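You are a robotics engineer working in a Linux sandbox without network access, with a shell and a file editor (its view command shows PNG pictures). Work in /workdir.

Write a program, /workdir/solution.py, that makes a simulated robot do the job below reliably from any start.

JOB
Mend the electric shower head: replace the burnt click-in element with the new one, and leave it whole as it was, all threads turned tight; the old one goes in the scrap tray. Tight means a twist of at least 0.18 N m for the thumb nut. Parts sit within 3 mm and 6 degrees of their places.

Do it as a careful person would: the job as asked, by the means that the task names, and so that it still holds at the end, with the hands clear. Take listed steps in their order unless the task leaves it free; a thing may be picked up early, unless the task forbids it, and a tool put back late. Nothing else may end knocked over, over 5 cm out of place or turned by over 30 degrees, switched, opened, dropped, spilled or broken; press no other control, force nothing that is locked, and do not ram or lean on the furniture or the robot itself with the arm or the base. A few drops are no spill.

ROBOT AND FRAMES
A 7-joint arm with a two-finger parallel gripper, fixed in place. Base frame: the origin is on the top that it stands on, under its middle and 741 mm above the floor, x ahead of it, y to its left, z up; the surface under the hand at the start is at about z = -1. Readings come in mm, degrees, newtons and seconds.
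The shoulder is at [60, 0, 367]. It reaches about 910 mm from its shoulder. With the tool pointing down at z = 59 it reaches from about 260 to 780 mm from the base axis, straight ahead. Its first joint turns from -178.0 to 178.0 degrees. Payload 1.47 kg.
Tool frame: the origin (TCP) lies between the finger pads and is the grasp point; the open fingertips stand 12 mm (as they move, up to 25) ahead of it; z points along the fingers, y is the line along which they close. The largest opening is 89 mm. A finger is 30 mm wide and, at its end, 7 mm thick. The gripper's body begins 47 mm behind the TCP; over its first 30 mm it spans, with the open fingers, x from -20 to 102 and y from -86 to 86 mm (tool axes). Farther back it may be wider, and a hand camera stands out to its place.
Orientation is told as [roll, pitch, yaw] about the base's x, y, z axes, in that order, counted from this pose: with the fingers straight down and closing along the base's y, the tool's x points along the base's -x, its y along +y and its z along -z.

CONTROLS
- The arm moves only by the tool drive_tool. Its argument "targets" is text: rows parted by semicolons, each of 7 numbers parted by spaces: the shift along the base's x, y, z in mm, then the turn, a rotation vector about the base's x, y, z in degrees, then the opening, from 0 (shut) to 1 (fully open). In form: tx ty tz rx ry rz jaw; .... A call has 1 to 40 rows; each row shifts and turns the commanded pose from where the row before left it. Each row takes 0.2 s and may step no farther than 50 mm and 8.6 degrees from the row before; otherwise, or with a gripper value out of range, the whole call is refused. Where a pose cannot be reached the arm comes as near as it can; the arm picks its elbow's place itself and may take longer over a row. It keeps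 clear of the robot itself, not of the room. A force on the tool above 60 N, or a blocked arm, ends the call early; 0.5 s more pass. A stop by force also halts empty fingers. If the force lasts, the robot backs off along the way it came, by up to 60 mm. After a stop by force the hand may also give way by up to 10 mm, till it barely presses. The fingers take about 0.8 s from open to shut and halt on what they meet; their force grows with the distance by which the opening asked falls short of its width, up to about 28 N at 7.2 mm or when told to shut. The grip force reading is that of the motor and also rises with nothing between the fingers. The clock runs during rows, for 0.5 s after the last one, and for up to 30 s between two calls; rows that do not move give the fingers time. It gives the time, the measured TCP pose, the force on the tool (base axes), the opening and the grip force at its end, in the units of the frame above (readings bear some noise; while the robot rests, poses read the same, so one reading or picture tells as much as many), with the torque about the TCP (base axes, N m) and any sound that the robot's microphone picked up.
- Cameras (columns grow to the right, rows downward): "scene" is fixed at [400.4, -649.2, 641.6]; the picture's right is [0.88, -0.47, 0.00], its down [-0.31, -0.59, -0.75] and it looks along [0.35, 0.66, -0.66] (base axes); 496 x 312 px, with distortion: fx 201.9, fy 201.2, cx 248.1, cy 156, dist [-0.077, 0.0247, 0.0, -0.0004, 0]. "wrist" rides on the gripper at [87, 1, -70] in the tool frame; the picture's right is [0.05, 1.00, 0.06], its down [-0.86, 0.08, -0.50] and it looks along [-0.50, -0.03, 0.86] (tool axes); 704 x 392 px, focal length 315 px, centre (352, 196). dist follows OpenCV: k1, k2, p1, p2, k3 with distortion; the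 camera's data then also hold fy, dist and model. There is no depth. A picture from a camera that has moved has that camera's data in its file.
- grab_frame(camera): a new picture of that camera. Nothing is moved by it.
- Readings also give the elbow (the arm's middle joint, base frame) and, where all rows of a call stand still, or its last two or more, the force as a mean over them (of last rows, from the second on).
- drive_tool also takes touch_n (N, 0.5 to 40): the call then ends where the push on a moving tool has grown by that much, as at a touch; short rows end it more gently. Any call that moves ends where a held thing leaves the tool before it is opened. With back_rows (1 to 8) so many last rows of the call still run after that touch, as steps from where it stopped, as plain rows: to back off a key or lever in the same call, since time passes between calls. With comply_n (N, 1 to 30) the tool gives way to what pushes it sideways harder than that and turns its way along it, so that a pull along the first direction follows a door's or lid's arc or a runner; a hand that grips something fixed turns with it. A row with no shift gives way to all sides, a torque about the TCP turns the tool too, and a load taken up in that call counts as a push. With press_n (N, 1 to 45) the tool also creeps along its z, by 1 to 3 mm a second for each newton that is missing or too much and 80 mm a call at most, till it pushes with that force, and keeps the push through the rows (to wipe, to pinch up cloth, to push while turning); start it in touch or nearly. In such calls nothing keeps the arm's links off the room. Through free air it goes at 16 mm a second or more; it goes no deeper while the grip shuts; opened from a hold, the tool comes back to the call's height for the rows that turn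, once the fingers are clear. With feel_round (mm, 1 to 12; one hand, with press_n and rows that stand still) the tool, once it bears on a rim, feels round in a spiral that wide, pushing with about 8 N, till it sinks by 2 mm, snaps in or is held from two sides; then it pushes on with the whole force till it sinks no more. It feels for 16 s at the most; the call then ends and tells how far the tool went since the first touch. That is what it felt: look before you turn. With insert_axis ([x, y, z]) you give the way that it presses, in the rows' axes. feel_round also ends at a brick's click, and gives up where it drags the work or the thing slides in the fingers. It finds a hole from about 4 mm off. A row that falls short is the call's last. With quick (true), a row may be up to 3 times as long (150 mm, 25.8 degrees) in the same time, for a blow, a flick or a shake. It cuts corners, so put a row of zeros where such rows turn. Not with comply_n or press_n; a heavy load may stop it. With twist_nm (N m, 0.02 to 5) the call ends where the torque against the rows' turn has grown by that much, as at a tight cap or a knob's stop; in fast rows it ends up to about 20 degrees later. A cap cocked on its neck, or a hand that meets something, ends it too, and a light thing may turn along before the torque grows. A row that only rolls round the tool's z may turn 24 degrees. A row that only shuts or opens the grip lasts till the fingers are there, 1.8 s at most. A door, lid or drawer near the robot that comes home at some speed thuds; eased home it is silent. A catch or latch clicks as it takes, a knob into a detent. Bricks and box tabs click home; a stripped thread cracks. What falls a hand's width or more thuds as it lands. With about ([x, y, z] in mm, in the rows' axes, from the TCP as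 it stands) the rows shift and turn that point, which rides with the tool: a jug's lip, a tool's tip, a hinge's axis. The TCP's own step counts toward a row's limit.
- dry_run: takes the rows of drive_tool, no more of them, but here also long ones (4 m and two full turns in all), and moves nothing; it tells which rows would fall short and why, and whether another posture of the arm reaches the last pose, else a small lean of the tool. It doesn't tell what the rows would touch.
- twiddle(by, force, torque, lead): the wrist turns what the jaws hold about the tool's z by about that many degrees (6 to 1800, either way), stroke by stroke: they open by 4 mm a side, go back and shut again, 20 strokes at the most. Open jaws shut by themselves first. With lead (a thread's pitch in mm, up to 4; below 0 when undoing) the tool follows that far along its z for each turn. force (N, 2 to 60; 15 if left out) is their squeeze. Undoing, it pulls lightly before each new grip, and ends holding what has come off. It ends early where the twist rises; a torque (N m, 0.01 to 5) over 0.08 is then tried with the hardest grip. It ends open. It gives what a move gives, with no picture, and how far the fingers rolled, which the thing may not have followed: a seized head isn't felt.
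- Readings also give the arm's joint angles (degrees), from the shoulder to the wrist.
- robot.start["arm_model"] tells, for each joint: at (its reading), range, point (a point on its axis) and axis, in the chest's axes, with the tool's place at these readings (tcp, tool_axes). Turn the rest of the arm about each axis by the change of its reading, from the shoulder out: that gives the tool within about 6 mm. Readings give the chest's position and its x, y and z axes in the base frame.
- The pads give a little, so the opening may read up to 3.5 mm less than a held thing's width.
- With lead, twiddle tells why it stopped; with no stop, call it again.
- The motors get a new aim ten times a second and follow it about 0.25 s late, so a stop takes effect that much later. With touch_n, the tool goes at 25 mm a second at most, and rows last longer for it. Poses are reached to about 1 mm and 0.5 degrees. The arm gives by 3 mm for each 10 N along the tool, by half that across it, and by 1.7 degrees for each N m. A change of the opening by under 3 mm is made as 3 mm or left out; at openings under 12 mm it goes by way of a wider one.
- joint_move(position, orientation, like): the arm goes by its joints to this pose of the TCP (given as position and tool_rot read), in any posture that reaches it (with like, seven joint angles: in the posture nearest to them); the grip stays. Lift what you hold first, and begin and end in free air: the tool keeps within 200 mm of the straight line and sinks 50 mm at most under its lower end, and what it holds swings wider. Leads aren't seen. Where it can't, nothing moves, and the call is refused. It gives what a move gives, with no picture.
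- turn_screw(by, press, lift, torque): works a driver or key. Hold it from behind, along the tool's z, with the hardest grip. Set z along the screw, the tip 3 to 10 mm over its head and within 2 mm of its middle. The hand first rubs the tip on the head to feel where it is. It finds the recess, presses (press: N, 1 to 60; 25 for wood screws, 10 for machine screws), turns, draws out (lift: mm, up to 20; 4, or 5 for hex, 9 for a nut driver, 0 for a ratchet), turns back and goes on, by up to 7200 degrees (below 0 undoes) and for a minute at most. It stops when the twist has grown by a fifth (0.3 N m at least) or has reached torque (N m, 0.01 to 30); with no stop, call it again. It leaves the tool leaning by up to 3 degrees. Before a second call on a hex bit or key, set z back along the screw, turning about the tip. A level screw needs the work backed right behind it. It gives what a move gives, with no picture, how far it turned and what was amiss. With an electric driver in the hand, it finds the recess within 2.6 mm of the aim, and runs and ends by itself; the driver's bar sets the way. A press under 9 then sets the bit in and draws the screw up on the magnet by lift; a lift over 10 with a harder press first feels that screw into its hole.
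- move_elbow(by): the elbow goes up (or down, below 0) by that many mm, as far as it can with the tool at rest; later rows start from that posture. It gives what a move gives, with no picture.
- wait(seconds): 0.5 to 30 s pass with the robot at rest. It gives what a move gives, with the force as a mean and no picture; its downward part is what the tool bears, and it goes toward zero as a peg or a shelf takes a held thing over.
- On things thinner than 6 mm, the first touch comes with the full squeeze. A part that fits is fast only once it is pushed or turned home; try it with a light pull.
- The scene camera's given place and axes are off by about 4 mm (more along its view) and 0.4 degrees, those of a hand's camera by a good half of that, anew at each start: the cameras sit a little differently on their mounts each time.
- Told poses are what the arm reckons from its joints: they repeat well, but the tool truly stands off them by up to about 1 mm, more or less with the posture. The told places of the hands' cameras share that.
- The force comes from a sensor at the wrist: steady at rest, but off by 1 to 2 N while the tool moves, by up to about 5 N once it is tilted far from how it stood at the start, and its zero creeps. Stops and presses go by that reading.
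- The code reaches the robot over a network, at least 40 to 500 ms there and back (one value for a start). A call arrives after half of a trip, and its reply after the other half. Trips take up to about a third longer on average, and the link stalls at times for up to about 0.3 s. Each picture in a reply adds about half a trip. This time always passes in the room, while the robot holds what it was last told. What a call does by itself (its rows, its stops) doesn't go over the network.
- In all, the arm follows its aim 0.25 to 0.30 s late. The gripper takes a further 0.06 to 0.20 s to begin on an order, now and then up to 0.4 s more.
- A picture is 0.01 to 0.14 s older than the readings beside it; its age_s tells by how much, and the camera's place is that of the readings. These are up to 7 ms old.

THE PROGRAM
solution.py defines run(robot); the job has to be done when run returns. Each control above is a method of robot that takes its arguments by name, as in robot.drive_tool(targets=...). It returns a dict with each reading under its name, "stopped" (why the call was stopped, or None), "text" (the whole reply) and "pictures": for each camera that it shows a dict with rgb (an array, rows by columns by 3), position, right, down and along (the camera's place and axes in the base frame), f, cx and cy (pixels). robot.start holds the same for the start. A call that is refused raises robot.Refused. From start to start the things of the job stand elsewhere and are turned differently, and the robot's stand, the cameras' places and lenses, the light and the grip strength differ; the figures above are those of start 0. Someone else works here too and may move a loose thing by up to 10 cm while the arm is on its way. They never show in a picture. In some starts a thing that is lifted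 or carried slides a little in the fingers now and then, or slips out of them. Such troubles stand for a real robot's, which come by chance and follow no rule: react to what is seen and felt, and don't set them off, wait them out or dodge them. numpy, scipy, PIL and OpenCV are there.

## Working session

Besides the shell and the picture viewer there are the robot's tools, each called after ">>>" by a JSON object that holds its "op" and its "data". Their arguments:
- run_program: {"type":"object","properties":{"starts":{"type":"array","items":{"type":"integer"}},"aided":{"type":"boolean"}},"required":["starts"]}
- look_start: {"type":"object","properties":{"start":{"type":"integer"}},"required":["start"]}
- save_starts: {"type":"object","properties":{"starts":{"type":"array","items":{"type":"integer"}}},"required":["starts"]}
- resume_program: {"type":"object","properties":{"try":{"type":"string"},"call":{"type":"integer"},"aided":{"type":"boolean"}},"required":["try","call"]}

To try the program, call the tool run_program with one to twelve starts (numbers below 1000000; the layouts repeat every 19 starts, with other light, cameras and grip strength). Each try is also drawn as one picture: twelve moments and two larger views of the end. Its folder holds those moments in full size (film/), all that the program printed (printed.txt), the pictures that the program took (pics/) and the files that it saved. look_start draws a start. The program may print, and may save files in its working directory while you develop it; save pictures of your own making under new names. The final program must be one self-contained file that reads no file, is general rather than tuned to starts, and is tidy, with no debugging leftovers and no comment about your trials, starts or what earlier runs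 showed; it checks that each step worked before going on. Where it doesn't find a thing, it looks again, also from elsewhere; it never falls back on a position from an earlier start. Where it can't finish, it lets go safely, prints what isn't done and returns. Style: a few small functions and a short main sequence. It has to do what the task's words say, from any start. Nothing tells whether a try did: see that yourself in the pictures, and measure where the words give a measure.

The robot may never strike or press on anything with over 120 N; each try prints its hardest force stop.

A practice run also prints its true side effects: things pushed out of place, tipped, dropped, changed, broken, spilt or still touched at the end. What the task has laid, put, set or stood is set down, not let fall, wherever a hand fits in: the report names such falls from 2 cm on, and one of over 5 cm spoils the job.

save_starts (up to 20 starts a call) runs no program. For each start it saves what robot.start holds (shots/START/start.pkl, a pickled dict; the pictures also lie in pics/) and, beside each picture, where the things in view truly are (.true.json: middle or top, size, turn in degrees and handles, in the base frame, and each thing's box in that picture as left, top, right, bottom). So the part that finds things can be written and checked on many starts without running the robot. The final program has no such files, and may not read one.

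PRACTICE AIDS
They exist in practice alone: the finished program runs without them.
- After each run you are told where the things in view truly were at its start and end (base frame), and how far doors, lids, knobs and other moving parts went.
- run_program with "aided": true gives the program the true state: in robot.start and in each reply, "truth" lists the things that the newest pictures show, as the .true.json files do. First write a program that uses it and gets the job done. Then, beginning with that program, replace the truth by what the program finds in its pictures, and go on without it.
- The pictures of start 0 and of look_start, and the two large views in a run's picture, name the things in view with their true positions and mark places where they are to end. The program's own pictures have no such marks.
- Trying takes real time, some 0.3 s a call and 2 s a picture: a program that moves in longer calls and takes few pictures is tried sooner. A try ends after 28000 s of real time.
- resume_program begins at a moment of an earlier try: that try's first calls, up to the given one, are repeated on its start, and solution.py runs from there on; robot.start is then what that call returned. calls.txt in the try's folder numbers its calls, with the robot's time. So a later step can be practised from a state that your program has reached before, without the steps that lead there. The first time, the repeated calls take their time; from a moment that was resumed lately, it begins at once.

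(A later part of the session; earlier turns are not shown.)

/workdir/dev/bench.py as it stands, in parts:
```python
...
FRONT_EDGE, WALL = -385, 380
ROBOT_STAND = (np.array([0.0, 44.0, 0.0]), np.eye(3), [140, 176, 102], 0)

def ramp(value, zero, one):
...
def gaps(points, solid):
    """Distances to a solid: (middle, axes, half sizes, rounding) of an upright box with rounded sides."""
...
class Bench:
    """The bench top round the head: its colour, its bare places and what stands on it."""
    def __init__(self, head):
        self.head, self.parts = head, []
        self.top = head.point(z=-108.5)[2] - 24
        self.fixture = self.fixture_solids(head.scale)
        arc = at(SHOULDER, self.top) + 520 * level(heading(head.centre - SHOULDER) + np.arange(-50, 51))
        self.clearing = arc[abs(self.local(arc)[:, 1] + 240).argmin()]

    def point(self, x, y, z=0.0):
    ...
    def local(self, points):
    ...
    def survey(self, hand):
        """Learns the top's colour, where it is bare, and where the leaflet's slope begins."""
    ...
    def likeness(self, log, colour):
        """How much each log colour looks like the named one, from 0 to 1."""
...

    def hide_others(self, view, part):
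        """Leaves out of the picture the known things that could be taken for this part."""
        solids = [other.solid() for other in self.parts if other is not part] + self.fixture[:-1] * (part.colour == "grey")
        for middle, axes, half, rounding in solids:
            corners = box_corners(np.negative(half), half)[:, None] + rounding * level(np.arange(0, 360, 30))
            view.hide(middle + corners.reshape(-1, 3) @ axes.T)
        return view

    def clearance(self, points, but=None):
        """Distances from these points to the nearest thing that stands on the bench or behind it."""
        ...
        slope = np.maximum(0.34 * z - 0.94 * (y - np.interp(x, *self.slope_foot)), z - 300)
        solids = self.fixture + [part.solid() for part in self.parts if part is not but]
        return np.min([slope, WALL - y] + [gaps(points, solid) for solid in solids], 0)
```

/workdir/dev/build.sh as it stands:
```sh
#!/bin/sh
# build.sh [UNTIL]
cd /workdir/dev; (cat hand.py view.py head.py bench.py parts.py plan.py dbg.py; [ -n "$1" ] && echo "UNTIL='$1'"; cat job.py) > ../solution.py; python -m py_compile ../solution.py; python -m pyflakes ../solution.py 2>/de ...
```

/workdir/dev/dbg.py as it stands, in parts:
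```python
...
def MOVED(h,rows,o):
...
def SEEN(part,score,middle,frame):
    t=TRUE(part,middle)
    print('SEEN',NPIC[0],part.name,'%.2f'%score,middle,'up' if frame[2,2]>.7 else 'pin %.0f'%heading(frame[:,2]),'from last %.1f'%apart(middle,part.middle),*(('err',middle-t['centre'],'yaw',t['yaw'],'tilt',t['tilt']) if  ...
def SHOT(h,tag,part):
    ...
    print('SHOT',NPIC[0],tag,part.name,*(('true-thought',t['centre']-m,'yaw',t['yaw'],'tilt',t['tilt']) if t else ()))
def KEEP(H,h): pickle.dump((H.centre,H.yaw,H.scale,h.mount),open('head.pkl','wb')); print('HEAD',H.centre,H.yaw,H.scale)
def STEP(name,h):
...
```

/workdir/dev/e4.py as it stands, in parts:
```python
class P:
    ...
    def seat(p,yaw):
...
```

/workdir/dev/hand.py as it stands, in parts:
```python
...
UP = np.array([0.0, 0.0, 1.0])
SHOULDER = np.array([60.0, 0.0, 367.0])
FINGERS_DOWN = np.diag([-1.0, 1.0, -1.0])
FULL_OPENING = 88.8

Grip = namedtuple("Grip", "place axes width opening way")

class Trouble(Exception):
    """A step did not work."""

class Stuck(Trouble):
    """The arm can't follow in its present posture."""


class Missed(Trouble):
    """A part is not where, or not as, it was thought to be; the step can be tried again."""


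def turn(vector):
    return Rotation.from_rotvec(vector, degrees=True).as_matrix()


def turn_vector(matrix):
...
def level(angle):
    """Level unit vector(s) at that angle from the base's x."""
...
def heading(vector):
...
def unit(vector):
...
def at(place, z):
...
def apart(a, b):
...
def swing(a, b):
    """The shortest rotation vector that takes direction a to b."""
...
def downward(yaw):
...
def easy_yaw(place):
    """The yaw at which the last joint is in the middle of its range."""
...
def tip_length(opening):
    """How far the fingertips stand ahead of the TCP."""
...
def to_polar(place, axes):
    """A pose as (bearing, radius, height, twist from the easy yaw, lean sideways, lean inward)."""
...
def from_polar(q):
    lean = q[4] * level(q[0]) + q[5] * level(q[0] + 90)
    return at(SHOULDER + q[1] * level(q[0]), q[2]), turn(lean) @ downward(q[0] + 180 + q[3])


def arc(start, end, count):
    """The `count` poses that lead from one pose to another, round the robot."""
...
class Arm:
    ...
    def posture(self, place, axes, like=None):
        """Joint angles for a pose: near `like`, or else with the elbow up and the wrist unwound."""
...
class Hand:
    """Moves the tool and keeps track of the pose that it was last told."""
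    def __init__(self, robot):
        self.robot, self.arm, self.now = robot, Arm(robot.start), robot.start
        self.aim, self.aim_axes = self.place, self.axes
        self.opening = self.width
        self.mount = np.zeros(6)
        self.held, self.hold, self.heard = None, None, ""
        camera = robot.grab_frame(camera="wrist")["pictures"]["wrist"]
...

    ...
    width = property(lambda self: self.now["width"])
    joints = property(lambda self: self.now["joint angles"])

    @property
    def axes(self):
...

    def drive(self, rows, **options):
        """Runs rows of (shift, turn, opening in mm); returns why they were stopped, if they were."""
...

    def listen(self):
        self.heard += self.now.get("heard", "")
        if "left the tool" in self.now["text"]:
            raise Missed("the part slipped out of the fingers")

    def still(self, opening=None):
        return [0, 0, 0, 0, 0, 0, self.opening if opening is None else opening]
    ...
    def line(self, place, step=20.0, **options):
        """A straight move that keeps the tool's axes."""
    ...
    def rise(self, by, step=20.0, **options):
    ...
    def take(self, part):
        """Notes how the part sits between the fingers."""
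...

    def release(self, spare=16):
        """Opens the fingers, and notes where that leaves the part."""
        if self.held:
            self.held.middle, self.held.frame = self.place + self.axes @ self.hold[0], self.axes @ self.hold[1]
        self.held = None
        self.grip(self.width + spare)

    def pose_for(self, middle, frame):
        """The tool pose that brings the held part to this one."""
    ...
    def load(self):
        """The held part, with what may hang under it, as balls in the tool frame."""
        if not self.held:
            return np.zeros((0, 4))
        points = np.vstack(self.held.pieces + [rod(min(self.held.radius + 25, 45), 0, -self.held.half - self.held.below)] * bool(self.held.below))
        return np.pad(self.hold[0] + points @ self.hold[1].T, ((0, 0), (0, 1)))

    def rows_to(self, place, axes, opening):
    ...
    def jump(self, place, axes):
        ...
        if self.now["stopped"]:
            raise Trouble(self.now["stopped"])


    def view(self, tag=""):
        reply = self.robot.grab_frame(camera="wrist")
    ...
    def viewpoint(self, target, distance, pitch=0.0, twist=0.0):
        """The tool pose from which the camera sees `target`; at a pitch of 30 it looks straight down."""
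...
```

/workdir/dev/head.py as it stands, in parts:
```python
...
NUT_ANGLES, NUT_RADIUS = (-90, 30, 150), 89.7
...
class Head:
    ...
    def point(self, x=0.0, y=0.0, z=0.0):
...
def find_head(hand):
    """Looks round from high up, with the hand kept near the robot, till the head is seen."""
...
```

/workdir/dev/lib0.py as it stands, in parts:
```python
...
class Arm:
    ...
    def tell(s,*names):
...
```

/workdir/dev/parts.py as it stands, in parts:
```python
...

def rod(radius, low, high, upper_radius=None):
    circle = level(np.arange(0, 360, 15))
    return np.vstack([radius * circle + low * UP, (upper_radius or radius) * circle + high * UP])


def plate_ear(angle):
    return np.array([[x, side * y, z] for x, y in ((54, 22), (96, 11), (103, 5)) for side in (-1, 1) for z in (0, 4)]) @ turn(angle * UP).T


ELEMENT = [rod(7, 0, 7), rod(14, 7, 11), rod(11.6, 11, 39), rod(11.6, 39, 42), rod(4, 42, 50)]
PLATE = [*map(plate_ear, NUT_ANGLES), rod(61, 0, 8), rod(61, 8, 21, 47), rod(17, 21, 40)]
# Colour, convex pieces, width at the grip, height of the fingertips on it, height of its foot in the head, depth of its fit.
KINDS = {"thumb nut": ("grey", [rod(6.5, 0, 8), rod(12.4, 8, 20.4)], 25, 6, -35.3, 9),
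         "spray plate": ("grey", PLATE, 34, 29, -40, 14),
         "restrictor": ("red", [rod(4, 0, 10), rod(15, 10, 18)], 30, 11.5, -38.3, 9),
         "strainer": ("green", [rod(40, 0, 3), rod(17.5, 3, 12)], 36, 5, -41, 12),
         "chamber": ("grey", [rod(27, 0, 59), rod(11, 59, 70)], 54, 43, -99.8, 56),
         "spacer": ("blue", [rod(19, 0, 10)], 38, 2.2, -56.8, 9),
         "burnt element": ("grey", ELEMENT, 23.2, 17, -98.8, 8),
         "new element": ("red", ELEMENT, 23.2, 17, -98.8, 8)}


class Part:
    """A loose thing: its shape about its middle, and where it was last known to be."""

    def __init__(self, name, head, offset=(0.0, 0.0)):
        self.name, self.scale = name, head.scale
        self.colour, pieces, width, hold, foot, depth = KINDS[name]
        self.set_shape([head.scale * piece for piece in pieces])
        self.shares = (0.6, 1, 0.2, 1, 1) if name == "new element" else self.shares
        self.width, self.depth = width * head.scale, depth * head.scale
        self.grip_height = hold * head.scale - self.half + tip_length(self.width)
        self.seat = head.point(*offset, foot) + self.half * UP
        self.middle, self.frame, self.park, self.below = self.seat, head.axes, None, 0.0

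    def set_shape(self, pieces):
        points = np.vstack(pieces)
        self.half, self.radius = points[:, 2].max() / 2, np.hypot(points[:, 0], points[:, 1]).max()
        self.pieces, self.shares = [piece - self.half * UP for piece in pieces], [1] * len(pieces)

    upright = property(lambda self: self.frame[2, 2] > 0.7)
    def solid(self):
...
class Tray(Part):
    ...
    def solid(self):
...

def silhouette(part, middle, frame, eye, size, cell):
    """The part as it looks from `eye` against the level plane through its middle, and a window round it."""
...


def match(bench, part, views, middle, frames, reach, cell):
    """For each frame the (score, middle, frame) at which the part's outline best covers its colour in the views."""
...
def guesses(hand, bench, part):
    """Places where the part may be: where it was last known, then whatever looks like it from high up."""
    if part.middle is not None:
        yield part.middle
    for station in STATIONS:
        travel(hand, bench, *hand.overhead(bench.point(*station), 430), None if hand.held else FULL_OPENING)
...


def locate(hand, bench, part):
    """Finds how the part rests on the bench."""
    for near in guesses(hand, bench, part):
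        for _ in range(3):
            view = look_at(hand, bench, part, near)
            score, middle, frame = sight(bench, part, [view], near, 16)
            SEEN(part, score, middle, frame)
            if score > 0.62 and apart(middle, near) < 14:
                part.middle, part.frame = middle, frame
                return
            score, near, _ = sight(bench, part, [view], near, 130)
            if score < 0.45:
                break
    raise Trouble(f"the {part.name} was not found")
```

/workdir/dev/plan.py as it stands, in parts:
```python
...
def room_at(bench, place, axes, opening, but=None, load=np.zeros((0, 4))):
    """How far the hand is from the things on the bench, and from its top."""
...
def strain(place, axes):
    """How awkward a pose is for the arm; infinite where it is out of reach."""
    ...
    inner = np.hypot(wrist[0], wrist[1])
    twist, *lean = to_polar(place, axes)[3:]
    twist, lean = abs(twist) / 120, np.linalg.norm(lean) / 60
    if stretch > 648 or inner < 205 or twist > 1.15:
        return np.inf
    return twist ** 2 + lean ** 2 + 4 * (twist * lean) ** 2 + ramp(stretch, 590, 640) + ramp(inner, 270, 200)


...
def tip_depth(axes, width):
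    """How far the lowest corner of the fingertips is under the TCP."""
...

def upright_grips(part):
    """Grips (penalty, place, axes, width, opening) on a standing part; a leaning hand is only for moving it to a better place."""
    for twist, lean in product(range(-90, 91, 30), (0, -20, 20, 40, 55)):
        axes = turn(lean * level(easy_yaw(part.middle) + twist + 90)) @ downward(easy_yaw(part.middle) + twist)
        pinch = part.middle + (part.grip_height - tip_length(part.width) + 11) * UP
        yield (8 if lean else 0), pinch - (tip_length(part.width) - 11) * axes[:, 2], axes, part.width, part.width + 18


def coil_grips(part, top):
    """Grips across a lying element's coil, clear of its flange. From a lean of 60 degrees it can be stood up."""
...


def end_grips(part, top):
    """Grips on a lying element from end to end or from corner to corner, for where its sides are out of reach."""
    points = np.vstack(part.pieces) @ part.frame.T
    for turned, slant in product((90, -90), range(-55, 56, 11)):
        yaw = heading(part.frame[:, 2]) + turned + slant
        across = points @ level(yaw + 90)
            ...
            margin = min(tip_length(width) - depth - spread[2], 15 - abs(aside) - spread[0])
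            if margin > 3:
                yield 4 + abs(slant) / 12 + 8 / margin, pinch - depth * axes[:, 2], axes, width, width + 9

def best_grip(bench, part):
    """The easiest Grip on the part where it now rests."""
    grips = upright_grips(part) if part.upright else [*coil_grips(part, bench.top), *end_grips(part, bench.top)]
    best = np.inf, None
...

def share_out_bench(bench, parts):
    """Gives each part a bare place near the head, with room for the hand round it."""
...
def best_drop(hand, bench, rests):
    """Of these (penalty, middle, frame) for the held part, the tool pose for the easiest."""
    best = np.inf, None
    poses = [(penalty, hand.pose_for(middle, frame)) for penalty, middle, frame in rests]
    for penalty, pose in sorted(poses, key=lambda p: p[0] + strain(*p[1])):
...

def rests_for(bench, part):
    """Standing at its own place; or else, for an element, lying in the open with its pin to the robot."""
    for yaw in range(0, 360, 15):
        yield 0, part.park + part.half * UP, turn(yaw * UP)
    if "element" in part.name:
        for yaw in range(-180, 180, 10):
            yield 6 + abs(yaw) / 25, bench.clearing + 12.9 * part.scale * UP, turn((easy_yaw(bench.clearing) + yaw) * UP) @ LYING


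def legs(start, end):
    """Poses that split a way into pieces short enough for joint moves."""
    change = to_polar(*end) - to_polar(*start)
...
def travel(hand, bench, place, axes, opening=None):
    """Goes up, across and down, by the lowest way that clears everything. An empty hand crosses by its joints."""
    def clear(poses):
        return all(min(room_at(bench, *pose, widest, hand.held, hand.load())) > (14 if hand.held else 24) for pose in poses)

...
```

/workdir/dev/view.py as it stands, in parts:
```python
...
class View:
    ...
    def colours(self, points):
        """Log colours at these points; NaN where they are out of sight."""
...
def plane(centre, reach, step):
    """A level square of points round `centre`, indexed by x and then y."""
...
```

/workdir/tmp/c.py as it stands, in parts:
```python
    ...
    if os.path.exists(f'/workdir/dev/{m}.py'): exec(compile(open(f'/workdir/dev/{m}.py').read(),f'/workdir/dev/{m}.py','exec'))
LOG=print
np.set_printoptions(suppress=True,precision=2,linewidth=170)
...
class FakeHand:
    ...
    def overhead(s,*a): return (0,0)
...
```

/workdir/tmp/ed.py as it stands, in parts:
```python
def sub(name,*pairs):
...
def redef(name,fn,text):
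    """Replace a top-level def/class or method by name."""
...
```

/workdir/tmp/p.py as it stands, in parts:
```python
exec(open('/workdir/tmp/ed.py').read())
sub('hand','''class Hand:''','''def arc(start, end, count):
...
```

```bash
cd /workdir && mkdir -p bak && cp -r dev bak/dev_032 && python - <<'E'
exec(open('/workdir/tmp/ed.py').read())
# ---- hand
sub('hand','''class Stuck(Trouble):
    """The arm can't follow in its present posture."""


''','',
'''FULL_OPENING = 88.8
''','''FULL_OPENING = 88.8
GIVE = np.array([0.13, 0.13, 0.33])  # of the arm, in mm per newton
''',
'''        self.mount = np.zeros(6)
''','''        self.mount, self.idle = np.zeros(6), self.force
''',
'''    joints = property(lambda self: self.now["joint angles"])
''','''    joints = property(lambda self: self.now["joint angles"])
    twist = property(lambda self: to_polar(self.aim, self.aim_axes)[3])
''',
'''    lean = q[4] * level(q[0])''','''    lean = q[4] * level(q[0])''')
redef('hand','listen','''
    def listen(self):
        self.heard += self.now.get("heard", "")
        if self.held and (self.width < 5 or "left the tool" in self.now["text"]):
            raise Missed(f"the {self.held.name} slipped out of the fingers")
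''')
redef('hand','ease','''
    def bear(self, force):
        """Shifts the tool till what it touches pushes it up with about this force, and no longer sideways."""
        self.line(self.aim + GIVE * (self.force - self.idle - force * UP))
''')
redef('hand','release','''
    def release(self, spare=16):
        """Opens the fingers, and notes where that leaves the part."""
        if self.held:
            self.held.note(self.place + self.axes @ self.hold[0], self.axes @ self.hold[1])
        self.held = None
        self.grip(self.width + spare)
''')
redef('hand','go','''
    def settle(self):
        """In free air the tool stands where it was told: takes up any difference."""
        miss = self.place - self.aim
        self.aim = self.aim + miss * (1.0 if np.linalg.norm(miss) > 1.5 else 0.2)
        miss = turn_vector(self.axes @ self.aim_axes.T)
        self.aim_axes = turn(miss * (1.0 if np.linalg.norm(miss) > 0.7 else 0.2)) @ self.aim_axes
        self.idle = self.force

    def go(self, place, axes=None, opening=None):
        """A move through free air, on an arc round the robot."""
        axes = self.aim_axes if axes is None else axes
        rows = self.rows_to(np.array(place, float), axes, self.opening if opening is None else opening)
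        for first in range(0, len(rows), 40):
            stopped = self.drive(rows[first:first + 40])
            if stopped:
                raise (Missed if "reach" in stopped else Trouble)(stopped)
        self.settle()
''')
sub('hand','''        self.aim, self.aim_axes = self.place, self.axes
        MOVED(self, [],''','''        self.aim, self.aim_axes = place, axes
        self.settle()
        MOVED(self, [],''','''            raise Trouble(self.now["stopped"])


''','''            raise Trouble(self.now["stopped"])

''',
'''    """A part is not where, or not as, it was thought to be; the step can be tried again."""''','''    """A part or the hand is not where, or not as, it should be; the step can be tried again."""''')

# ---- bench
sub('bench','''        arc = at(SHOULDER, self.top) + 520 * level(heading(head.centre - SHOULDER) + np.arange(-50, 51))
        self.clearing = arc[abs(self.local(arc)[:, 1] + 240).argmin()]
''','',
'''[140, 176, 102], 0)''','''[140, 176, 118], 16)''',
'''self.head, self.parts = head, []''','''self.head, self.parts = head, set()''',
'''        solids = [other.solid() for other in self.parts if other is not part] + self.fixture[:-1] * (part.colour == "grey")
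        for middle, axes, half, rounding in solids:''','''        for middle, axes, half, rounding in self.loose_solids(part) + self.fixture[:-1] * (part.colour == "grey"):''',
'''        solids = self.fixture + [part.solid() for part in self.parts if part is not but]
        return np.min([slope, WALL - y] + [gaps(points, solid) for solid in solids], 0)''',
'''        return np.min([slope, WALL - y] + [gaps(points, solid) for solid in self.fixture + self.loose_solids(but)], 0)''',
'''    def hide_others(''','''    def loose_solids(self, but):
        return [solid for part in self.parts - {but} for solid in part.solids]

    def hide_others(''')

# ---- parts
s=open('/workdir/dev/parts.py').read()
a=s.index('LYING = '); b=s.index('def silhouette')
s=s[:a]+'''def rod(radius, low, high, upper_radius=None):
    circle = level(np.arange(0, 360, 15))
    return np.vstack([radius * circle + low * UP, (upper_radius or radius) * circle + high * UP])


def plate_ear(angle):
    return np.array([[x, side * y, z] for x, y in ((54, 22), (96, 11), (103, 5)) for side in (-1, 1) for z in (0, 4)]) @ turn(angle * UP).T


ELEMENT = [rod(7, 0, 7), rod(14, 7, 11), rod(11.6, 11, 39), rod(11.6, 39, 42), rod(4, 42, 50)]
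PLATE = [*map(plate_ear, NUT_ANGLES), rod(61, 0, 8), rod(61, 8, 21, 47), rod(17, 21, 40)]
TRAY = [np.array([[a * x, b * y, z] for x, y, z in ((54, 45, 0), (57, 47, 29)) for a in (-1, 1) for b in (-1, 1)])]
# Colour; convex pieces; tilts at which it can rest; width and height of its grip; height of the fingertips when it stands;
# height of its foot in the head; depth of its fit.
KINDS = {"thumb nut": ("grey", [rod(6.5, 0, 8), rod(12.4, 8, 20.4)], (0, 53.6, 90, 180), 25, 14.2, 6, -35.3, 9),
         "spray plate": ("grey", PLATE, (0,), 34, 33, 29, -40, 14),
         "restrictor": ("red", [rod(4, 0, 10), rod(15, 10, 18)], (0, 42.3, 90, 180), 30, 14, 11.5, -38.3, 9),
         "strainer": ("green", [rod(40, 0, 3), rod(17.5, 3, 12)], (0,), 36, 8, 5, -41, 12),
         "chamber": ("grey", [rod(27, 0, 59), rod(11, 59, 70)], (0, 90), 54, 38, 43, -99.8, 56),
         "spacer": ("blue", [rod(19, 0, 10)], (0, 90), 38, 5, 2.2, -56.8, 9),
         "burnt element": ("grey", ELEMENT, (0, 94.5), 23.2, 26.5, 29, -98.8, 8),
         "new element": ("red", ELEMENT, (0, 94.5), 23.2, 26.5, 17, -98.8, 8),
         "scrap tray": ("red", TRAY, (0,), 0, 0, 0, 0, 0)}


class Part:
    """A loose thing: its shape about its middle, its seat in the head, and where it was last known to be."""

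    def __init__(self, name, head, offset=(0.0, 0.0)):
        scale = 1.0 if name == "scrap tray" else head.scale
        self.name, self.colour, pieces, self.tilts, *sizes = name, *KINDS[name]
        self.width, waist, tips, foot, self.depth = np.multiply(scale, sizes)
        points = scale * np.vstack(pieces)
        self.half, self.radius = points[:, 2].max() / 2, np.hypot(points[:, 0], points[:, 1]).max()
        self.points, self.pieces = points - self.half * UP, [scale * piece - self.half * UP for piece in pieces]
        self.shares = (0.6, 1, 0.2, 1, 1) if name == "new element" else [1] * len(pieces)  # of its colour in each piece
        self.waist, self.grip_height = waist - self.half, tips - self.half + tip_length(self.width)
        self.seat, self.below = head.point(*offset, foot) + self.half * UP, 0.0
        self.note(self.seat, head.axes)

    def note(self, middle, frame):
        self.middle, self.frame, self.yaw = middle, frame, heading(frame[:, 1]) - 90
        self.tilt = min(self.tilts, key=lambda tilt: abs(np.cos(np.radians(tilt)) - frame[2, 2]))
        self.solids = [drum(middle + piece @ frame.T, self.below) for piece in self.pieces]
        if self.name == "scrap tray":
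            self.solids = [(middle, frame, [52, 42, self.half], 10)]

    def at_rest(self, place, tilt, yaw):
        """Its (middle, frame) when it rests on that place."""
        frame = turn(yaw * UP) @ turn([0, tilt, 0])
        return place + (self.below - (self.points @ frame[2]).min()) * UP, frame

    def yaws(self, place, tilt):
        """The yaws that look different at this tilt."""
        if tilt:
            return easy_yaw(place) + np.arange(0, 360 if tilt < 180 else 1, 12)
        return self.yaw + np.array({"spray plate": range(-60, 60, 6), "scrap tray": range(0, 180, 9)}.get(self.name, [0]))


def drum(points, below):
    """The upright cylinder round these points and what hangs under them, as a solid."""
    low, high = points.min(0) - below * UP, points.max(0)
    return (low + high) / 2, np.eye(3), (high - low) / 2 * UP, apart(points.T, (low + high) / 2).max()


'''+s[b:]
open('/workdir/dev/parts.py','w').write(s)
redef('parts','sight','''
def sight(bench, part, views, near, reach, tilts=None):
    """The best (score, middle, frame) of the part at rest within `reach` of a place."""
    fits, cell = [], max(part.radius, 20) / 40
    for tilt in tilts or part.tilts:
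        middles, frames = zip(*(part.at_rest(at(near, bench.top), tilt, yaw) for yaw in part.yaws(near, tilt)))
        for _, middle, frame in match(bench, part, views, middles[0], frames, reach, 2.5 * cell)[:4]:
            turned = [turn(yaw * UP) @ frame for yaw in (np.arange(-5, 5.1) if len(frames) > 1 else [0])]
            fits.append(match(bench, part, views, middle, turned, 8 * cell, min(cell, 1.0))[0])
    FITS(part, fits, views)
    return max(fits, key=lambda fit: fit[0])
''')
redef('parts','look_at','''
def look_at(hand, bench, part, target, earlier=()):
    """A picture of that place, from as near as the things round it allow, and from another side than the earlier ones."""
    def cost(further, pitch, twist):
        place, axes = hand.viewpoint(target, distance + further, pitch, twist)
        ray = unit(place + axes @ hand.eye - target)
        hidden = ramp(bench.clearance(target + np.outer(range(50, 200, 15), ray), part).min(), 28, 0)
        alike = sum(ramp(ray @ unit(view.eye - target), 0.6, 0.95) for view in earlier)
        return further / 70 + strain(place, axes) + abs(twist) / 100 + abs(pitch - 10) / 30 + 5 * hidden + 6 * alike, place, axes

    distance = 130 + 1.9 * part.radius
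    options = product((0, 50, 100, 170, 260), (-25, -8, 10, 26, 40, 55), (0, -50, 50, -100, 100))
    for total, place, axes in sorted((cost(*option) for option in options), key=lambda c: c[0]):
        if total < np.inf and min(room_at(bench, place, axes, FULL_OPENING, load=hand.load())) > 20:
            travel(hand, bench, place, axes, None if hand.held else FULL_OPENING)
            break
    return bench.hide_others(hand.view("look " + part.name), part)
''')
sub('parts','''    if part.middle is not None:
        yield part.middle
''','''    yield part.at_rest(at(part.middle, bench.top), part.tilt, part.yaw)[0]
''')
redef('parts','locate','''
def locate(hand, bench, part):
    """Finds how the part rests on the bench. If that is not as it was left, it takes two views to tell."""
    for near in guesses(hand, bench, part):
        for _ in range(3):
            views = [look_at(hand, bench, part, near)]
            score, middle, frame = sight(bench, part, views, near, 8, [part.tilt])
            if score < 0.8 or np.linalg.norm(middle - part.middle) > 3:
                score, middle, frame = sight(bench, part, views, near, 130)
                LOG("rough", score, middle)
                if score < 0.45:
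                    break
                if apart(middle, near) > 25:
                    near = middle
                    continue
                views.append(look_at(hand, bench, part, middle, views))
                score, middle, frame = sight(bench, part, views, middle, 14)
            SEEN(part, score, middle, frame)
            if score > 0.62:
                return part.note(middle, frame)
            break
    raise Trouble(f"the {part.name} was not found")
''')
sub('hand','np.vstack(self.held.pieces + [rod','np.vstack([self.held.points] + [rod')

# ---- plan
sub('plan','''    twist, *lean = to_polar(place, axes)[3:]
''','''    bearing, _, _, twist, *lean = to_polar(place, axes)
''',''' + ramp(inner, 270, 200)''',''' + ramp(inner, 270, 200) + 2 * behind''',
'''    if stretch > 648''','''    behind = ramp(bearing + 15 * (twist + lean), 85, 105)
    if stretch > 648''')
redef('plan','upright_grips','''
def upright_grips(part):
    """Grips (penalty, place, axes, width, opening) on a standing part; a leaning hand is only for moving it to a better place."""
    for twist, lean in product(range(-105, 106, 15), (0, -20, 20, 40, 55)):
        axes = turn(lean * level(easy_yaw(part.middle) + twist + 90)) @ downward(easy_yaw(part.middle) + twist)
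        pinch = part.middle + (part.grip_height - tip_length(part.width) + 11) * UP
        yield (8 if lean else 0), pinch - (tip_length(part.width) - 11) * axes[:, 2], axes, part.width, part.width + 18
''')
redef('plan','coil_grips','''
def least_tilt(part, place, axes):
    """How near to upright the part can be put down from this grip, with the fingers and the camera off the bench."""
    for tilt in part.tilts:
        raising = turn((tilt - part.tilt) * part.frame[:, 1])
        height = ((place - part.middle - part.points @ part.frame.T) @ raising[2]).max()
        raised = raising @ axes
        if tilt == part.tilt or (height > tip_depth(raised, part.width) + 0.8 and raised[2, 0] > -0.6 and raised[2, 2] < -0.49):
            return tilt


def waist_grips(part, top):
    """Grips across a toppled part, with the pads clear of its wider pieces; those that can raise it come first."""
    waist, tip = part.middle + part.waist * part.frame[:, 2], tip_length(part.width)
    wider = part.middle + part.points[abs(part.points[:, 1]) > part.width / 2 + 0.7] @ part.frame.T
    for turned, lean in product((0, 180), np.arange(-45, 61, 7.5)):
        axes, options = turn(lean * part.frame[:, 1]) @ downward(part.yaw + turned), []
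        for across, depth in product(range(-10, 11, 2), (3, 4.5, 6.5, 9, 12)):
            place = waist - axes @ [across, 0, tip - depth]
            x, _, z = ((wider - place) @ axes).T
            if place[2] - tip_depth(axes, part.width) > top + 1.8 and not ((abs(x) < 16.5) & (z < tip + 1.5)).any():
                options.append((least_tilt(part, place, axes) / 30 + 3 / min(depth, 15 - abs(across)), place))
        if options and (lean < 50 or abs(to_polar(waist, axes)[3]) < 20):
            penalty, place = min(options, key=lambda option: option[0])
            for aside in (0, -5, 5, -8, 8):
                yield penalty + (aside / 6) ** 2, place + aside * axes[:, 1], axes, part.width, part.width + 18
''')
sub('plan','''Grips on a lying element from end''','''Grips on a toppled part from end''',
'''np.vstack(part.pieces) @ part.frame.T''','''part.points @ part.frame.T''',
'''yaw = heading(part.frame[:, 2]) + turned + slant''','''yaw = part.yaw + turned + slant''',
'''            if margin > 3:
                yield 4 + abs''','''            if margin > 3 and width + 9 < FULL_OPENING:
                yield 1.5 + part.tilt / 30 + abs''',
'''upright_grips(part) if part.upright else [*coil_grips(part, bench.top), *end_grips(part, bench.top)]''',
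'''[*waist_grips(part, bench.top), *end_grips(part, bench.top)] if part.tilt else upright_grips(part)''')
redef('plan','share_out_bench','''
def free_spots(bench, part):
    """Bare places (penalty, place) for the part: near its seat, and the roomier the better."""
    spots, bare = bench.grid[::2, ::2].reshape(-1, 3), bench.room[::2, ::2].ravel()
    spare = np.minimum(bare + 10, bench.clearance(spots)) - part.radius
    penalty = (apart(spots.T, part.seat) / 100 + 3 * ramp(spare, 45, 10) + 2 * ramp(bench.clearance(spots + 110 * UP), 110, 60)
               + 3 * ramp(abs(apart(spots.T, SHOULDER) - 450), 150, 250) + np.where(spare > 12, 0, np.inf))
    for _ in range(12):
        spot = spots[penalty.argmin()]
        yield penalty.min(), spot
        penalty[apart(spots.T, spot) < 50] = np.inf


def clearing(bench, near):
    """A place with room for a hand that comes in low from the robot's side."""
    spots = bench.grid[bench.room > 45]
    spots = spots[abs(apart(spots.T, SHOULDER) - 520) < 25]
    lane = spots + np.arange(-30, 250, 30)[:, None, None] * unit(at(SHOULDER, 150) - spots)
    return spots[(np.minimum(bench.clearance(lane).min(0), 100) - apart(spots.T, near) / 20).argmax()]
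''')
redef('plan','rests_for','''
def rests_for(bench, part):
    """Standing at a free place; or else, for a toppled part, in the open and tilted toward the robot."""
    for (penalty, spot), yaw in product(free_spots(bench, part), range(0, 360, 15)):
        yield penalty, part.at_rest(spot - part.below * UP, 0, yaw)
    if part.tilt:
        spot = clearing(bench, part.middle)
        for tilt, yaw in product(part.tilts, range(-180, 180, 10)):
            if tilt <= part.tilt:
                yield 8 + tilt / 15 + abs(yaw) / 25, part.at_rest(spot, tilt, easy_yaw(spot) + yaw)
''')
sub('plan','''(penalty, middle, frame) for the held part''','''(penalty, (middle, frame)) for the held part''',
'''hand.pose_for(middle, frame)) for penalty, middle, frame in rests]''','''hand.pose_for(*rest)) for penalty, rest in rests]''',
'''widest, hand.held, hand.load())''','''widest, load=hand.load())''')
E
cat > dev/job.py <<'E'


# ---------------------------------------------------------------- picking up and putting down

def square_grip(part, middle, twist=0.0):
    """The grip from straight above on a standing part."""
    return Grip(middle + part.grip_height * UP, downward(easy_yaw(middle) + twist), part.width, part.width + 16, UP)


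def close_on(hand, part, grip):
    """Comes in the last bit and grips; backs off if the fingers don't find the part as expected."""
    hand.line(grip.place, 5, touch_n=4)
    if np.linalg.norm(hand.place - grip.place) < 3.5:
        hand.grip(0)
        if min(part.width, grip.width) - 4 < hand.width < grip.width + 3.2:
            return hand.take(part)
        hand.grip(grip.opening)
    hand.line(grip.place + 45 * grip.way)
    raise Missed(f"the {part.name} was not gripped")


def pick_up(hand, bench, part, grip):
    travel(hand, bench, grip.place + 45 * grip.way, grip.axes, grip.opening)
    score, middle, _ = match(bench, part, [bench.hide_others(hand.view("hover " + part.name), part)], part.middle, [part.frame], 8, 1.0)[0]
    SEEN(part, score, middle, part.frame)
    if score < 0.4 or apart(middle, part.middle) > 5:
        raise Missed(f"the {part.name} has moved")
    close_on(hand, part, grip)
    bench.parts.remove(part)
    hand.line(grip.place + 45 * grip.way, 10)


def set_down(hand, bench, part, rests, levels=(0.0,)):
    """Lowers the part onto the easiest of the rests till it bears, which is at one of `levels` above it, and lets go."""
    (place, axes), last = best_drop(hand, bench, rests), np.inf
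    travel(hand, bench, place + (max(levels) + 16) * UP, axes)
    while hand.line(at(hand.aim, place[2] - 8), 1.5, touch_n=1.5):
        height = hand.place[2] - place[2]
        part.below = min(levels, key=lambda z: abs(height - z))
        if abs(height - part.below) < 2 or last - height < 1.2:
            break
        last = height
    LOG("set down", part.name, hand.place[2] - place[2])
    hand.release()
    bench.parts.add(part)
    hand.rise(45)
    SHOT(hand, "parked", part)


def park(hand, bench, part):
    set_down(hand, bench, part, rests_for(bench, part), (0.0, part.below))


def move(hand, bench, part, put=None):
    """Takes the part from wherever it is, regrips till it hangs upright in a square grip, and has `put` place it.

    Without `put` it is left standing, ready for that grip. A part that is missed or lost is looked for and taken anew.
    """
    for _ in range(16):
        try:
            if hand.held:
                park(hand, bench, part)
            if part not in bench.parts:
                (unscrew if part.name == "thumb nut" else lift_out)(hand, bench, part)
                return put(hand, bench, part)
            locate(hand, bench, part)
            grip = best_grip(bench, part)
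            square = not part.tilt and grip.axes[2, 2] < -0.999
            if square and not put:
                return
            pick_up(hand, bench, part, grip)
            if square:
                return put(hand, bench, part)
        except Missed as miss:
            print(f"Trying again: {miss}")
            if not hand.held or hand.width < 5:
                if not hand.held or apart(hand.place, part.seat) > 25:
                    bench.parts.add(part)
                hand.release()
    raise Trouble(f"the {part.name} could not be brought to its place")


# ---------------------------------------------------------------- the nuts

def stroke(hand, sense, **options):
    """Turns the nut by two thirds of a turn, following its thread; a sense of 1 undoes it."""
    return hand.drive([hand.still(0)] + [[0, 0, sense / 15, 0, 0, 24 * sense, 0]] * 10, **options)


def wind_back(hand, place, twist):
    """Lets go of the nut and turns the open hand to this twist."""
    opening = hand.width + 11
    hand.drive([[0, 0, hand.place[2] - hand.aim[2], 0, 0, 0, hand.opening], hand.still(opening)])
    hand.settle()
    count = int(abs(twist - hand.twist) / 23.9) + 1
    centring = [*place - hand.aim, *swing(hand.aim_axes[:, 2], -UP), opening]
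    hand.drive([centring] + [[0, 0, 0, 0, 0, (twist - hand.twist) / count, opening]] * count + [hand.still()] * 2)
    hand.settle()


def lifts_off(hand):
    """Whether the held part follows a light pull."""
    z = hand.place[2]
    hand.line(at(hand.aim, z + 2.5))
    if hand.place[2] > z + 1.5:
        hand.rise(7, 2, touch_n=5)
    return hand.place[2] > z + 6


def grip_in_seat(hand, bench, part, twist=0.0, above=0.0):
    """Grips the part where it sits in the head; returns the place of that grip."""
    part.note(part.seat, bench.head.axes)
    grip = square_grip(part, part.seat + above * UP, twist)
    travel(hand, bench, grip.place + 28 * UP, grip.axes, grip.opening)
    close_on(hand, part, grip)
    return grip.place


def unscrew(hand, bench, nut):
    place = grip_in_seat(hand, bench, nut, -120, 1)
    for count in range(1, 18):
        stroke(hand, 1)
        if count > 3 and lifts_off(hand):
            return
        wind_back(hand, place + min(count * 2 / 3, 6) * UP, -120)
    raise Trouble("a thumb nut does not come off")


def screw_on(hand, bench, nut):
    """Starts the nut on its stud and runs it down till it is snug."""
    axes, turns = downward(easy_yaw(nut.seat) + 120), 0
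    home = nut.seat - axes @ hand.hold[0]
    lower_into(hand, bench, nut, home + 6 * bench.head.scale * UP, axes, 3)
    for count in range(1, 20):
        stopped = stroke(hand, -1, twist_nm=0.12, **({"press_n": 3} if count < 3 else {}))
        turns += (120 - hand.twist) / 360
        if count == 3 and lifts_off(hand):
            raise Missed("the thumb nut did not take its thread")
        if stopped and turns > 3 and hand.twist > 50:
            LOG("turns", turns)
            hand.release()
            hand.rise(45)
            return SHOT(hand, "snug", nut)
        wind_back(hand, home + max(6 - turns, 0) * UP, 120)
    raise Trouble("a thumb nut does not run down")


def tighten(hand, bench, nut):
    """Turns till the wrist feels well over the twist asked for, as far as the pads can give that."""
    for _ in range(4):
        place, felt = grip_in_seat(hand, bench, nut, 50, -1), 0
        while felt < TIGHT + 0.14 and hand.twist > -50:
            hand.drive([[0, 0, 0, 0, 0, -4, 0]])
            felt = max(felt, hand.torque[2])
        LOG("felt", felt, hand.twist)
        hand.release()
        hand.rise(45)
        if felt > TIGHT + 0.03:
            return SHOT(hand, "tight", nut)
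    raise Trouble("a thumb nut does not come tight")


# ---------------------------------------------------------------- the parts inside

def lift_out(hand, bench, part):
    """Pulls the part out of its seat, no harder than it takes."""
    place = grip_in_seat(hand, bench, part)
    for force in range(10, 48, 4):
        hand.bear(-force)
        if hand.place[2] > place[2] + 5:
            if hand.line(at(hand.aim, place[2] + part.depth + part.below + 12), 4, touch_n=30):
                break
            return
    raise Trouble(f"the {part.name} does not come out")


def open_head(hand, bench):
    """Takes the parts over the element out and parks them; returns them in that order."""
    plate, restrictor, strainer, chamber, spacer = stack = [Part(name, bench.head) for name in list(KINDS)[1:6]]
    # The chamber may stick to the strainer. The height at which the strainer comes to rest tells whether it did.
    strainer.below = strainer.seat[2] - strainer.half - chamber.seat[2] + chamber.half
    for part in stack:
        if part is not chamber or not strainer.below:
            STEP("out " + part.name, hand)
            move(hand, bench, part, park)
    return [part for part in stack if part in bench.parts]


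def lower_into(hand, bench, part, place, axes, depth):
    """Brings the held part down to `place`, giving way sideways for the last `depth` mm and feeling round if it sits up."""
    travel(hand, bench, place + (depth + 18) * UP, axes)
    SHOT(hand, "over", part)
    hand.line(place + (depth + 3) * UP, 3, touch_n=4)
    hand.line(place - 3 * UP, 2, touch_n=4, comply_n=1.5)
    if hand.place[2] > place[2] + 1.8:
        hand.drive([hand.still()] * 2, press_n=8, feel_round=4)
    LOG("seated", part.name, hand.place[2] - place[2])
    if hand.place[2] > place[2] + 1.8:
        hand.line(at(hand.aim, place[2] + depth + 18), 5)
        raise Missed(f"the {part.name} does not go down")


def put_back(hand, bench, part):
    """Seats the part, turned as it was unless the wrist needs it a third of a turn further."""
    poses = [hand.pose_for(part.seat, turn(angle * UP) @ bench.head.axes) for angle in (0, 120, 240)]
    place, axes = min(poses, key=lambda pose: max(strain(*pose), 0.9))
    lower_into(hand, bench, part, place, downward(heading(-axes[:, 0])), max(part.depth, part.below))
    for force in (6, 6, 0):
        hand.bear(force)
    hand.release()
    hand.rise(45)
    SHOT(hand, "seated", part)


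def click_in(hand, bench, element):
    """Turns the new element on its socket till the plug drops into the slot, and presses it home."""
    def entered():
        return hand.place[2] < home[2] + 3.5

    axes = downward(easy_yaw(element.seat) - 105)
    home = element.seat - axes @ hand.hold[0]
    travel(hand, bench, home + 25 * UP, axes)
    SHOT(hand, "over", element)
    hand.heard = ""
    hand.line(home, 1.5, touch_n=2)
    for _ in range(12):
        if entered() or hand.twist > 90:
            break
        if hand.drive([hand.still()] * 3 + [[0, 0, 0, 0, 0, 1.5, 0]] * 26, press_n=5, twist_nm=0.05) and not entered():
            hand.drive([[0, 0, 0, 0, 0, -1, 0]] * 3 + [hand.still()] * 4, press_n=5)
    for force in (*range(8, 45, 4), 45, 45):
        if entered() and "snap" not in hand.heard:
            hand.bear(force)
    hand.bear(0)
    hand.bear(0)
    if "snap" not in hand.heard and lifts_off(hand):
        hand.rise(20, 5)
        raise Missed("the new element did not click in")
    hand.release()
    hand.rise(45)
    SHOT(hand, "seated", element)


def scrap(hand, bench, tray):
    """Pulls the burnt element out of its socket, stands it in the tray, and sees that it is there."""
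    def stand_in_tray(hand, bench, part):
        locate(hand, bench, tray)
        floor = at(tray.middle, bench.top + 3)
        set_down(hand, bench, part, [(np.hypot(x, y) / 15, part.at_rest(floor + tray.frame @ [x, y, 0], 0, yaw))
                                     for x, y, yaw in product((0, -24, 24), (0, -16, 16), range(0, 360, 15))])

    element = Part("burnt element", bench.head)
    for _ in range(3):
        with suppress(NotFound):
            move(hand, bench, element, stand_in_tray)
        bench.parts.remove(element)
        view = locate(hand, bench, tray)
        area = np.nansum(bench.likeness(view.colours(tray.middle + plane(np.zeros(3), 42, 1.0) @ tray.frame.T), "grey"))
        LOG("in tray", area)
        bench.parts.add(element)
        if area > 200:
            return
    raise Trouble("the burnt element is not in the tray")


# ---------------------------------------------------------------- the job

def size_up(hand):
    """Finds the head, feels its height, and maps the bench with the tray and the new element on it."""
    head = find_head(hand)
    hand.go(head.centre + 45 * UP, downward(easy_yaw(head.centre)), 0)
    hand.grip(0)
    if not hand.rise(-28, 1, touch_n=2) or abs(hand.place[2] - tip_length(0) - head.centre[2]) > 4:
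        raise Trouble("the shower head is not where it was seen")
    head.centre[2] = hand.place[2] - tip_length(0)
    hand.rise(180, 40)
    bench = Bench(head)
    KEEP(head, hand)
    views, tray, new = bench.survey(hand), Part("scrap tray", head), Part("new element", head)
    for part in tray, new:
        fits = [sight(bench, part, [bench.hide_others(view, part)], view.points(view.centre, bench.top), 300) for view in views]
        part.note(*max(fits, key=lambda fit: fit[0])[1:])
        bench.parts.add(part)
        locate(hand, bench, part)
    return bench, tray, new


@safely
def run(robot):
    hand = Hand(robot)
    bench, tray, new = size_up(hand)
    nuts = [Part("thumb nut", bench.head, NUT_RADIUS * level(angle)[:2]) for angle in NUT_ANGLES]
    STEP("stand", hand)
    move(hand, bench, new)
    for nut in nuts:
        STEP("unscrew", hand)
        move(hand, bench, nut, park)
    parked = open_head(hand, bench)
    STEP("scrap", hand)
    scrap(hand, bench, tray)
    STEP("click", hand)
    move(hand, bench, new, click_in)
    for part in reversed(parked):
        STEP("back " + part.name, hand)
        move(hand, bench, part, put_back)
    for nut in reversed(nuts):
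        STEP("screw", hand)
        move(hand, bench, nut, screw_on)
    for nut in nuts:
        STEP("tighten", hand)
        tighten(hand, bench, nut)
    travel(hand, bench, *hand.overhead(bench.head.centre, 300), FULL_OPENING)
    STEP("DONE", hand)
E
python - <<'E'
exec(open('/workdir/tmp/ed.py').read())
sub('hand','''def turn(vector):''','''class NotFound(Trouble):
    """A part is nowhere to be seen on the bench."""


def turn(vector):''','''FULL_OPENING = 88.8
''','''FULL_OPENING = 88.8
TIGHT = 0.18  # N m
''')
sub('parts','''                return part.note(middle, frame)
''','''                part.note(middle, frame)
                return views[0]
''','''raise Trouble(f"the {part.name} was not found")''','''raise NotFound(f"the {part.name} was not found")''',
'''it takes two views to tell."""''','''it takes two views to tell. Returns one."""''')
sub('dbg',"""'up' if frame[2,2]>.7 else 'pin %.0f'%heading(frame[:,2])""","""'tilt %.0f way %.0f'%(np.degrees(np.arccos(np.clip(frame[2,2],-1,1))),heading(frame[:,2]))""",
"def KEEP(","""def FITS(part,fits,views):
    if len(views)>1:
        d={}
        for s,m,f in fits: t=round(np.degrees(np.arccos(np.clip(f[2,2],-1,1)))); d[t]=max(d.get(t,0),round(float(s),3))
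        print('fits',d)
def KEEP(""")
E
sed -i 's/^LOG=print/LOG=print; FITS=lambda *a: None/' tmp/c.py; dev/build.sh; cat tmp/t10.py
```

```text
1314 ../solution.py
exec(open('/workdir/tmp/c.py').read())
R=pickle.load(open('/workdir/tmp/poses.pkl','rb')); LOG=lambda *a:None
rng=np.random.default_rng(0); n=f=0
for k in range(19):
    B,V=mkbench(k); H=B.head; E=Part('new element',H); T=Tray()
    (_,E.middle,E.frame),(_,T.middle,T.frame)=R[k]; B.parts=[T]; z=E.middle[2]; print(k,'actual',B.local(E.middle)[:2].round(),'head r %.0f'%apart(H.centre,SHOULDER),end=': ')
    for i in range(14):
        E.middle=at(B.point(rng.uniform(20,300),rng.uniform(-200,170)),z); E.frame=turn(rng.uniform(0,360)*UP)@LYING
        if B.clearance(E.middle+np.vstack(E.pieces)@E.frame.T).min()<1.5 or apart(E.middle,SHOULDER)>830: continue
        n+=1
        try: best_grip(B,E)
        except Trouble: f+=1; print('(%d,%d r%d pin%d)'%(*B.local(E.middle)[:2],apart(E.middle,SHOULDER),wrap(heading(E.frame[:,2])-H.yaw)),end=' ')
    print()
print(n,f)
```

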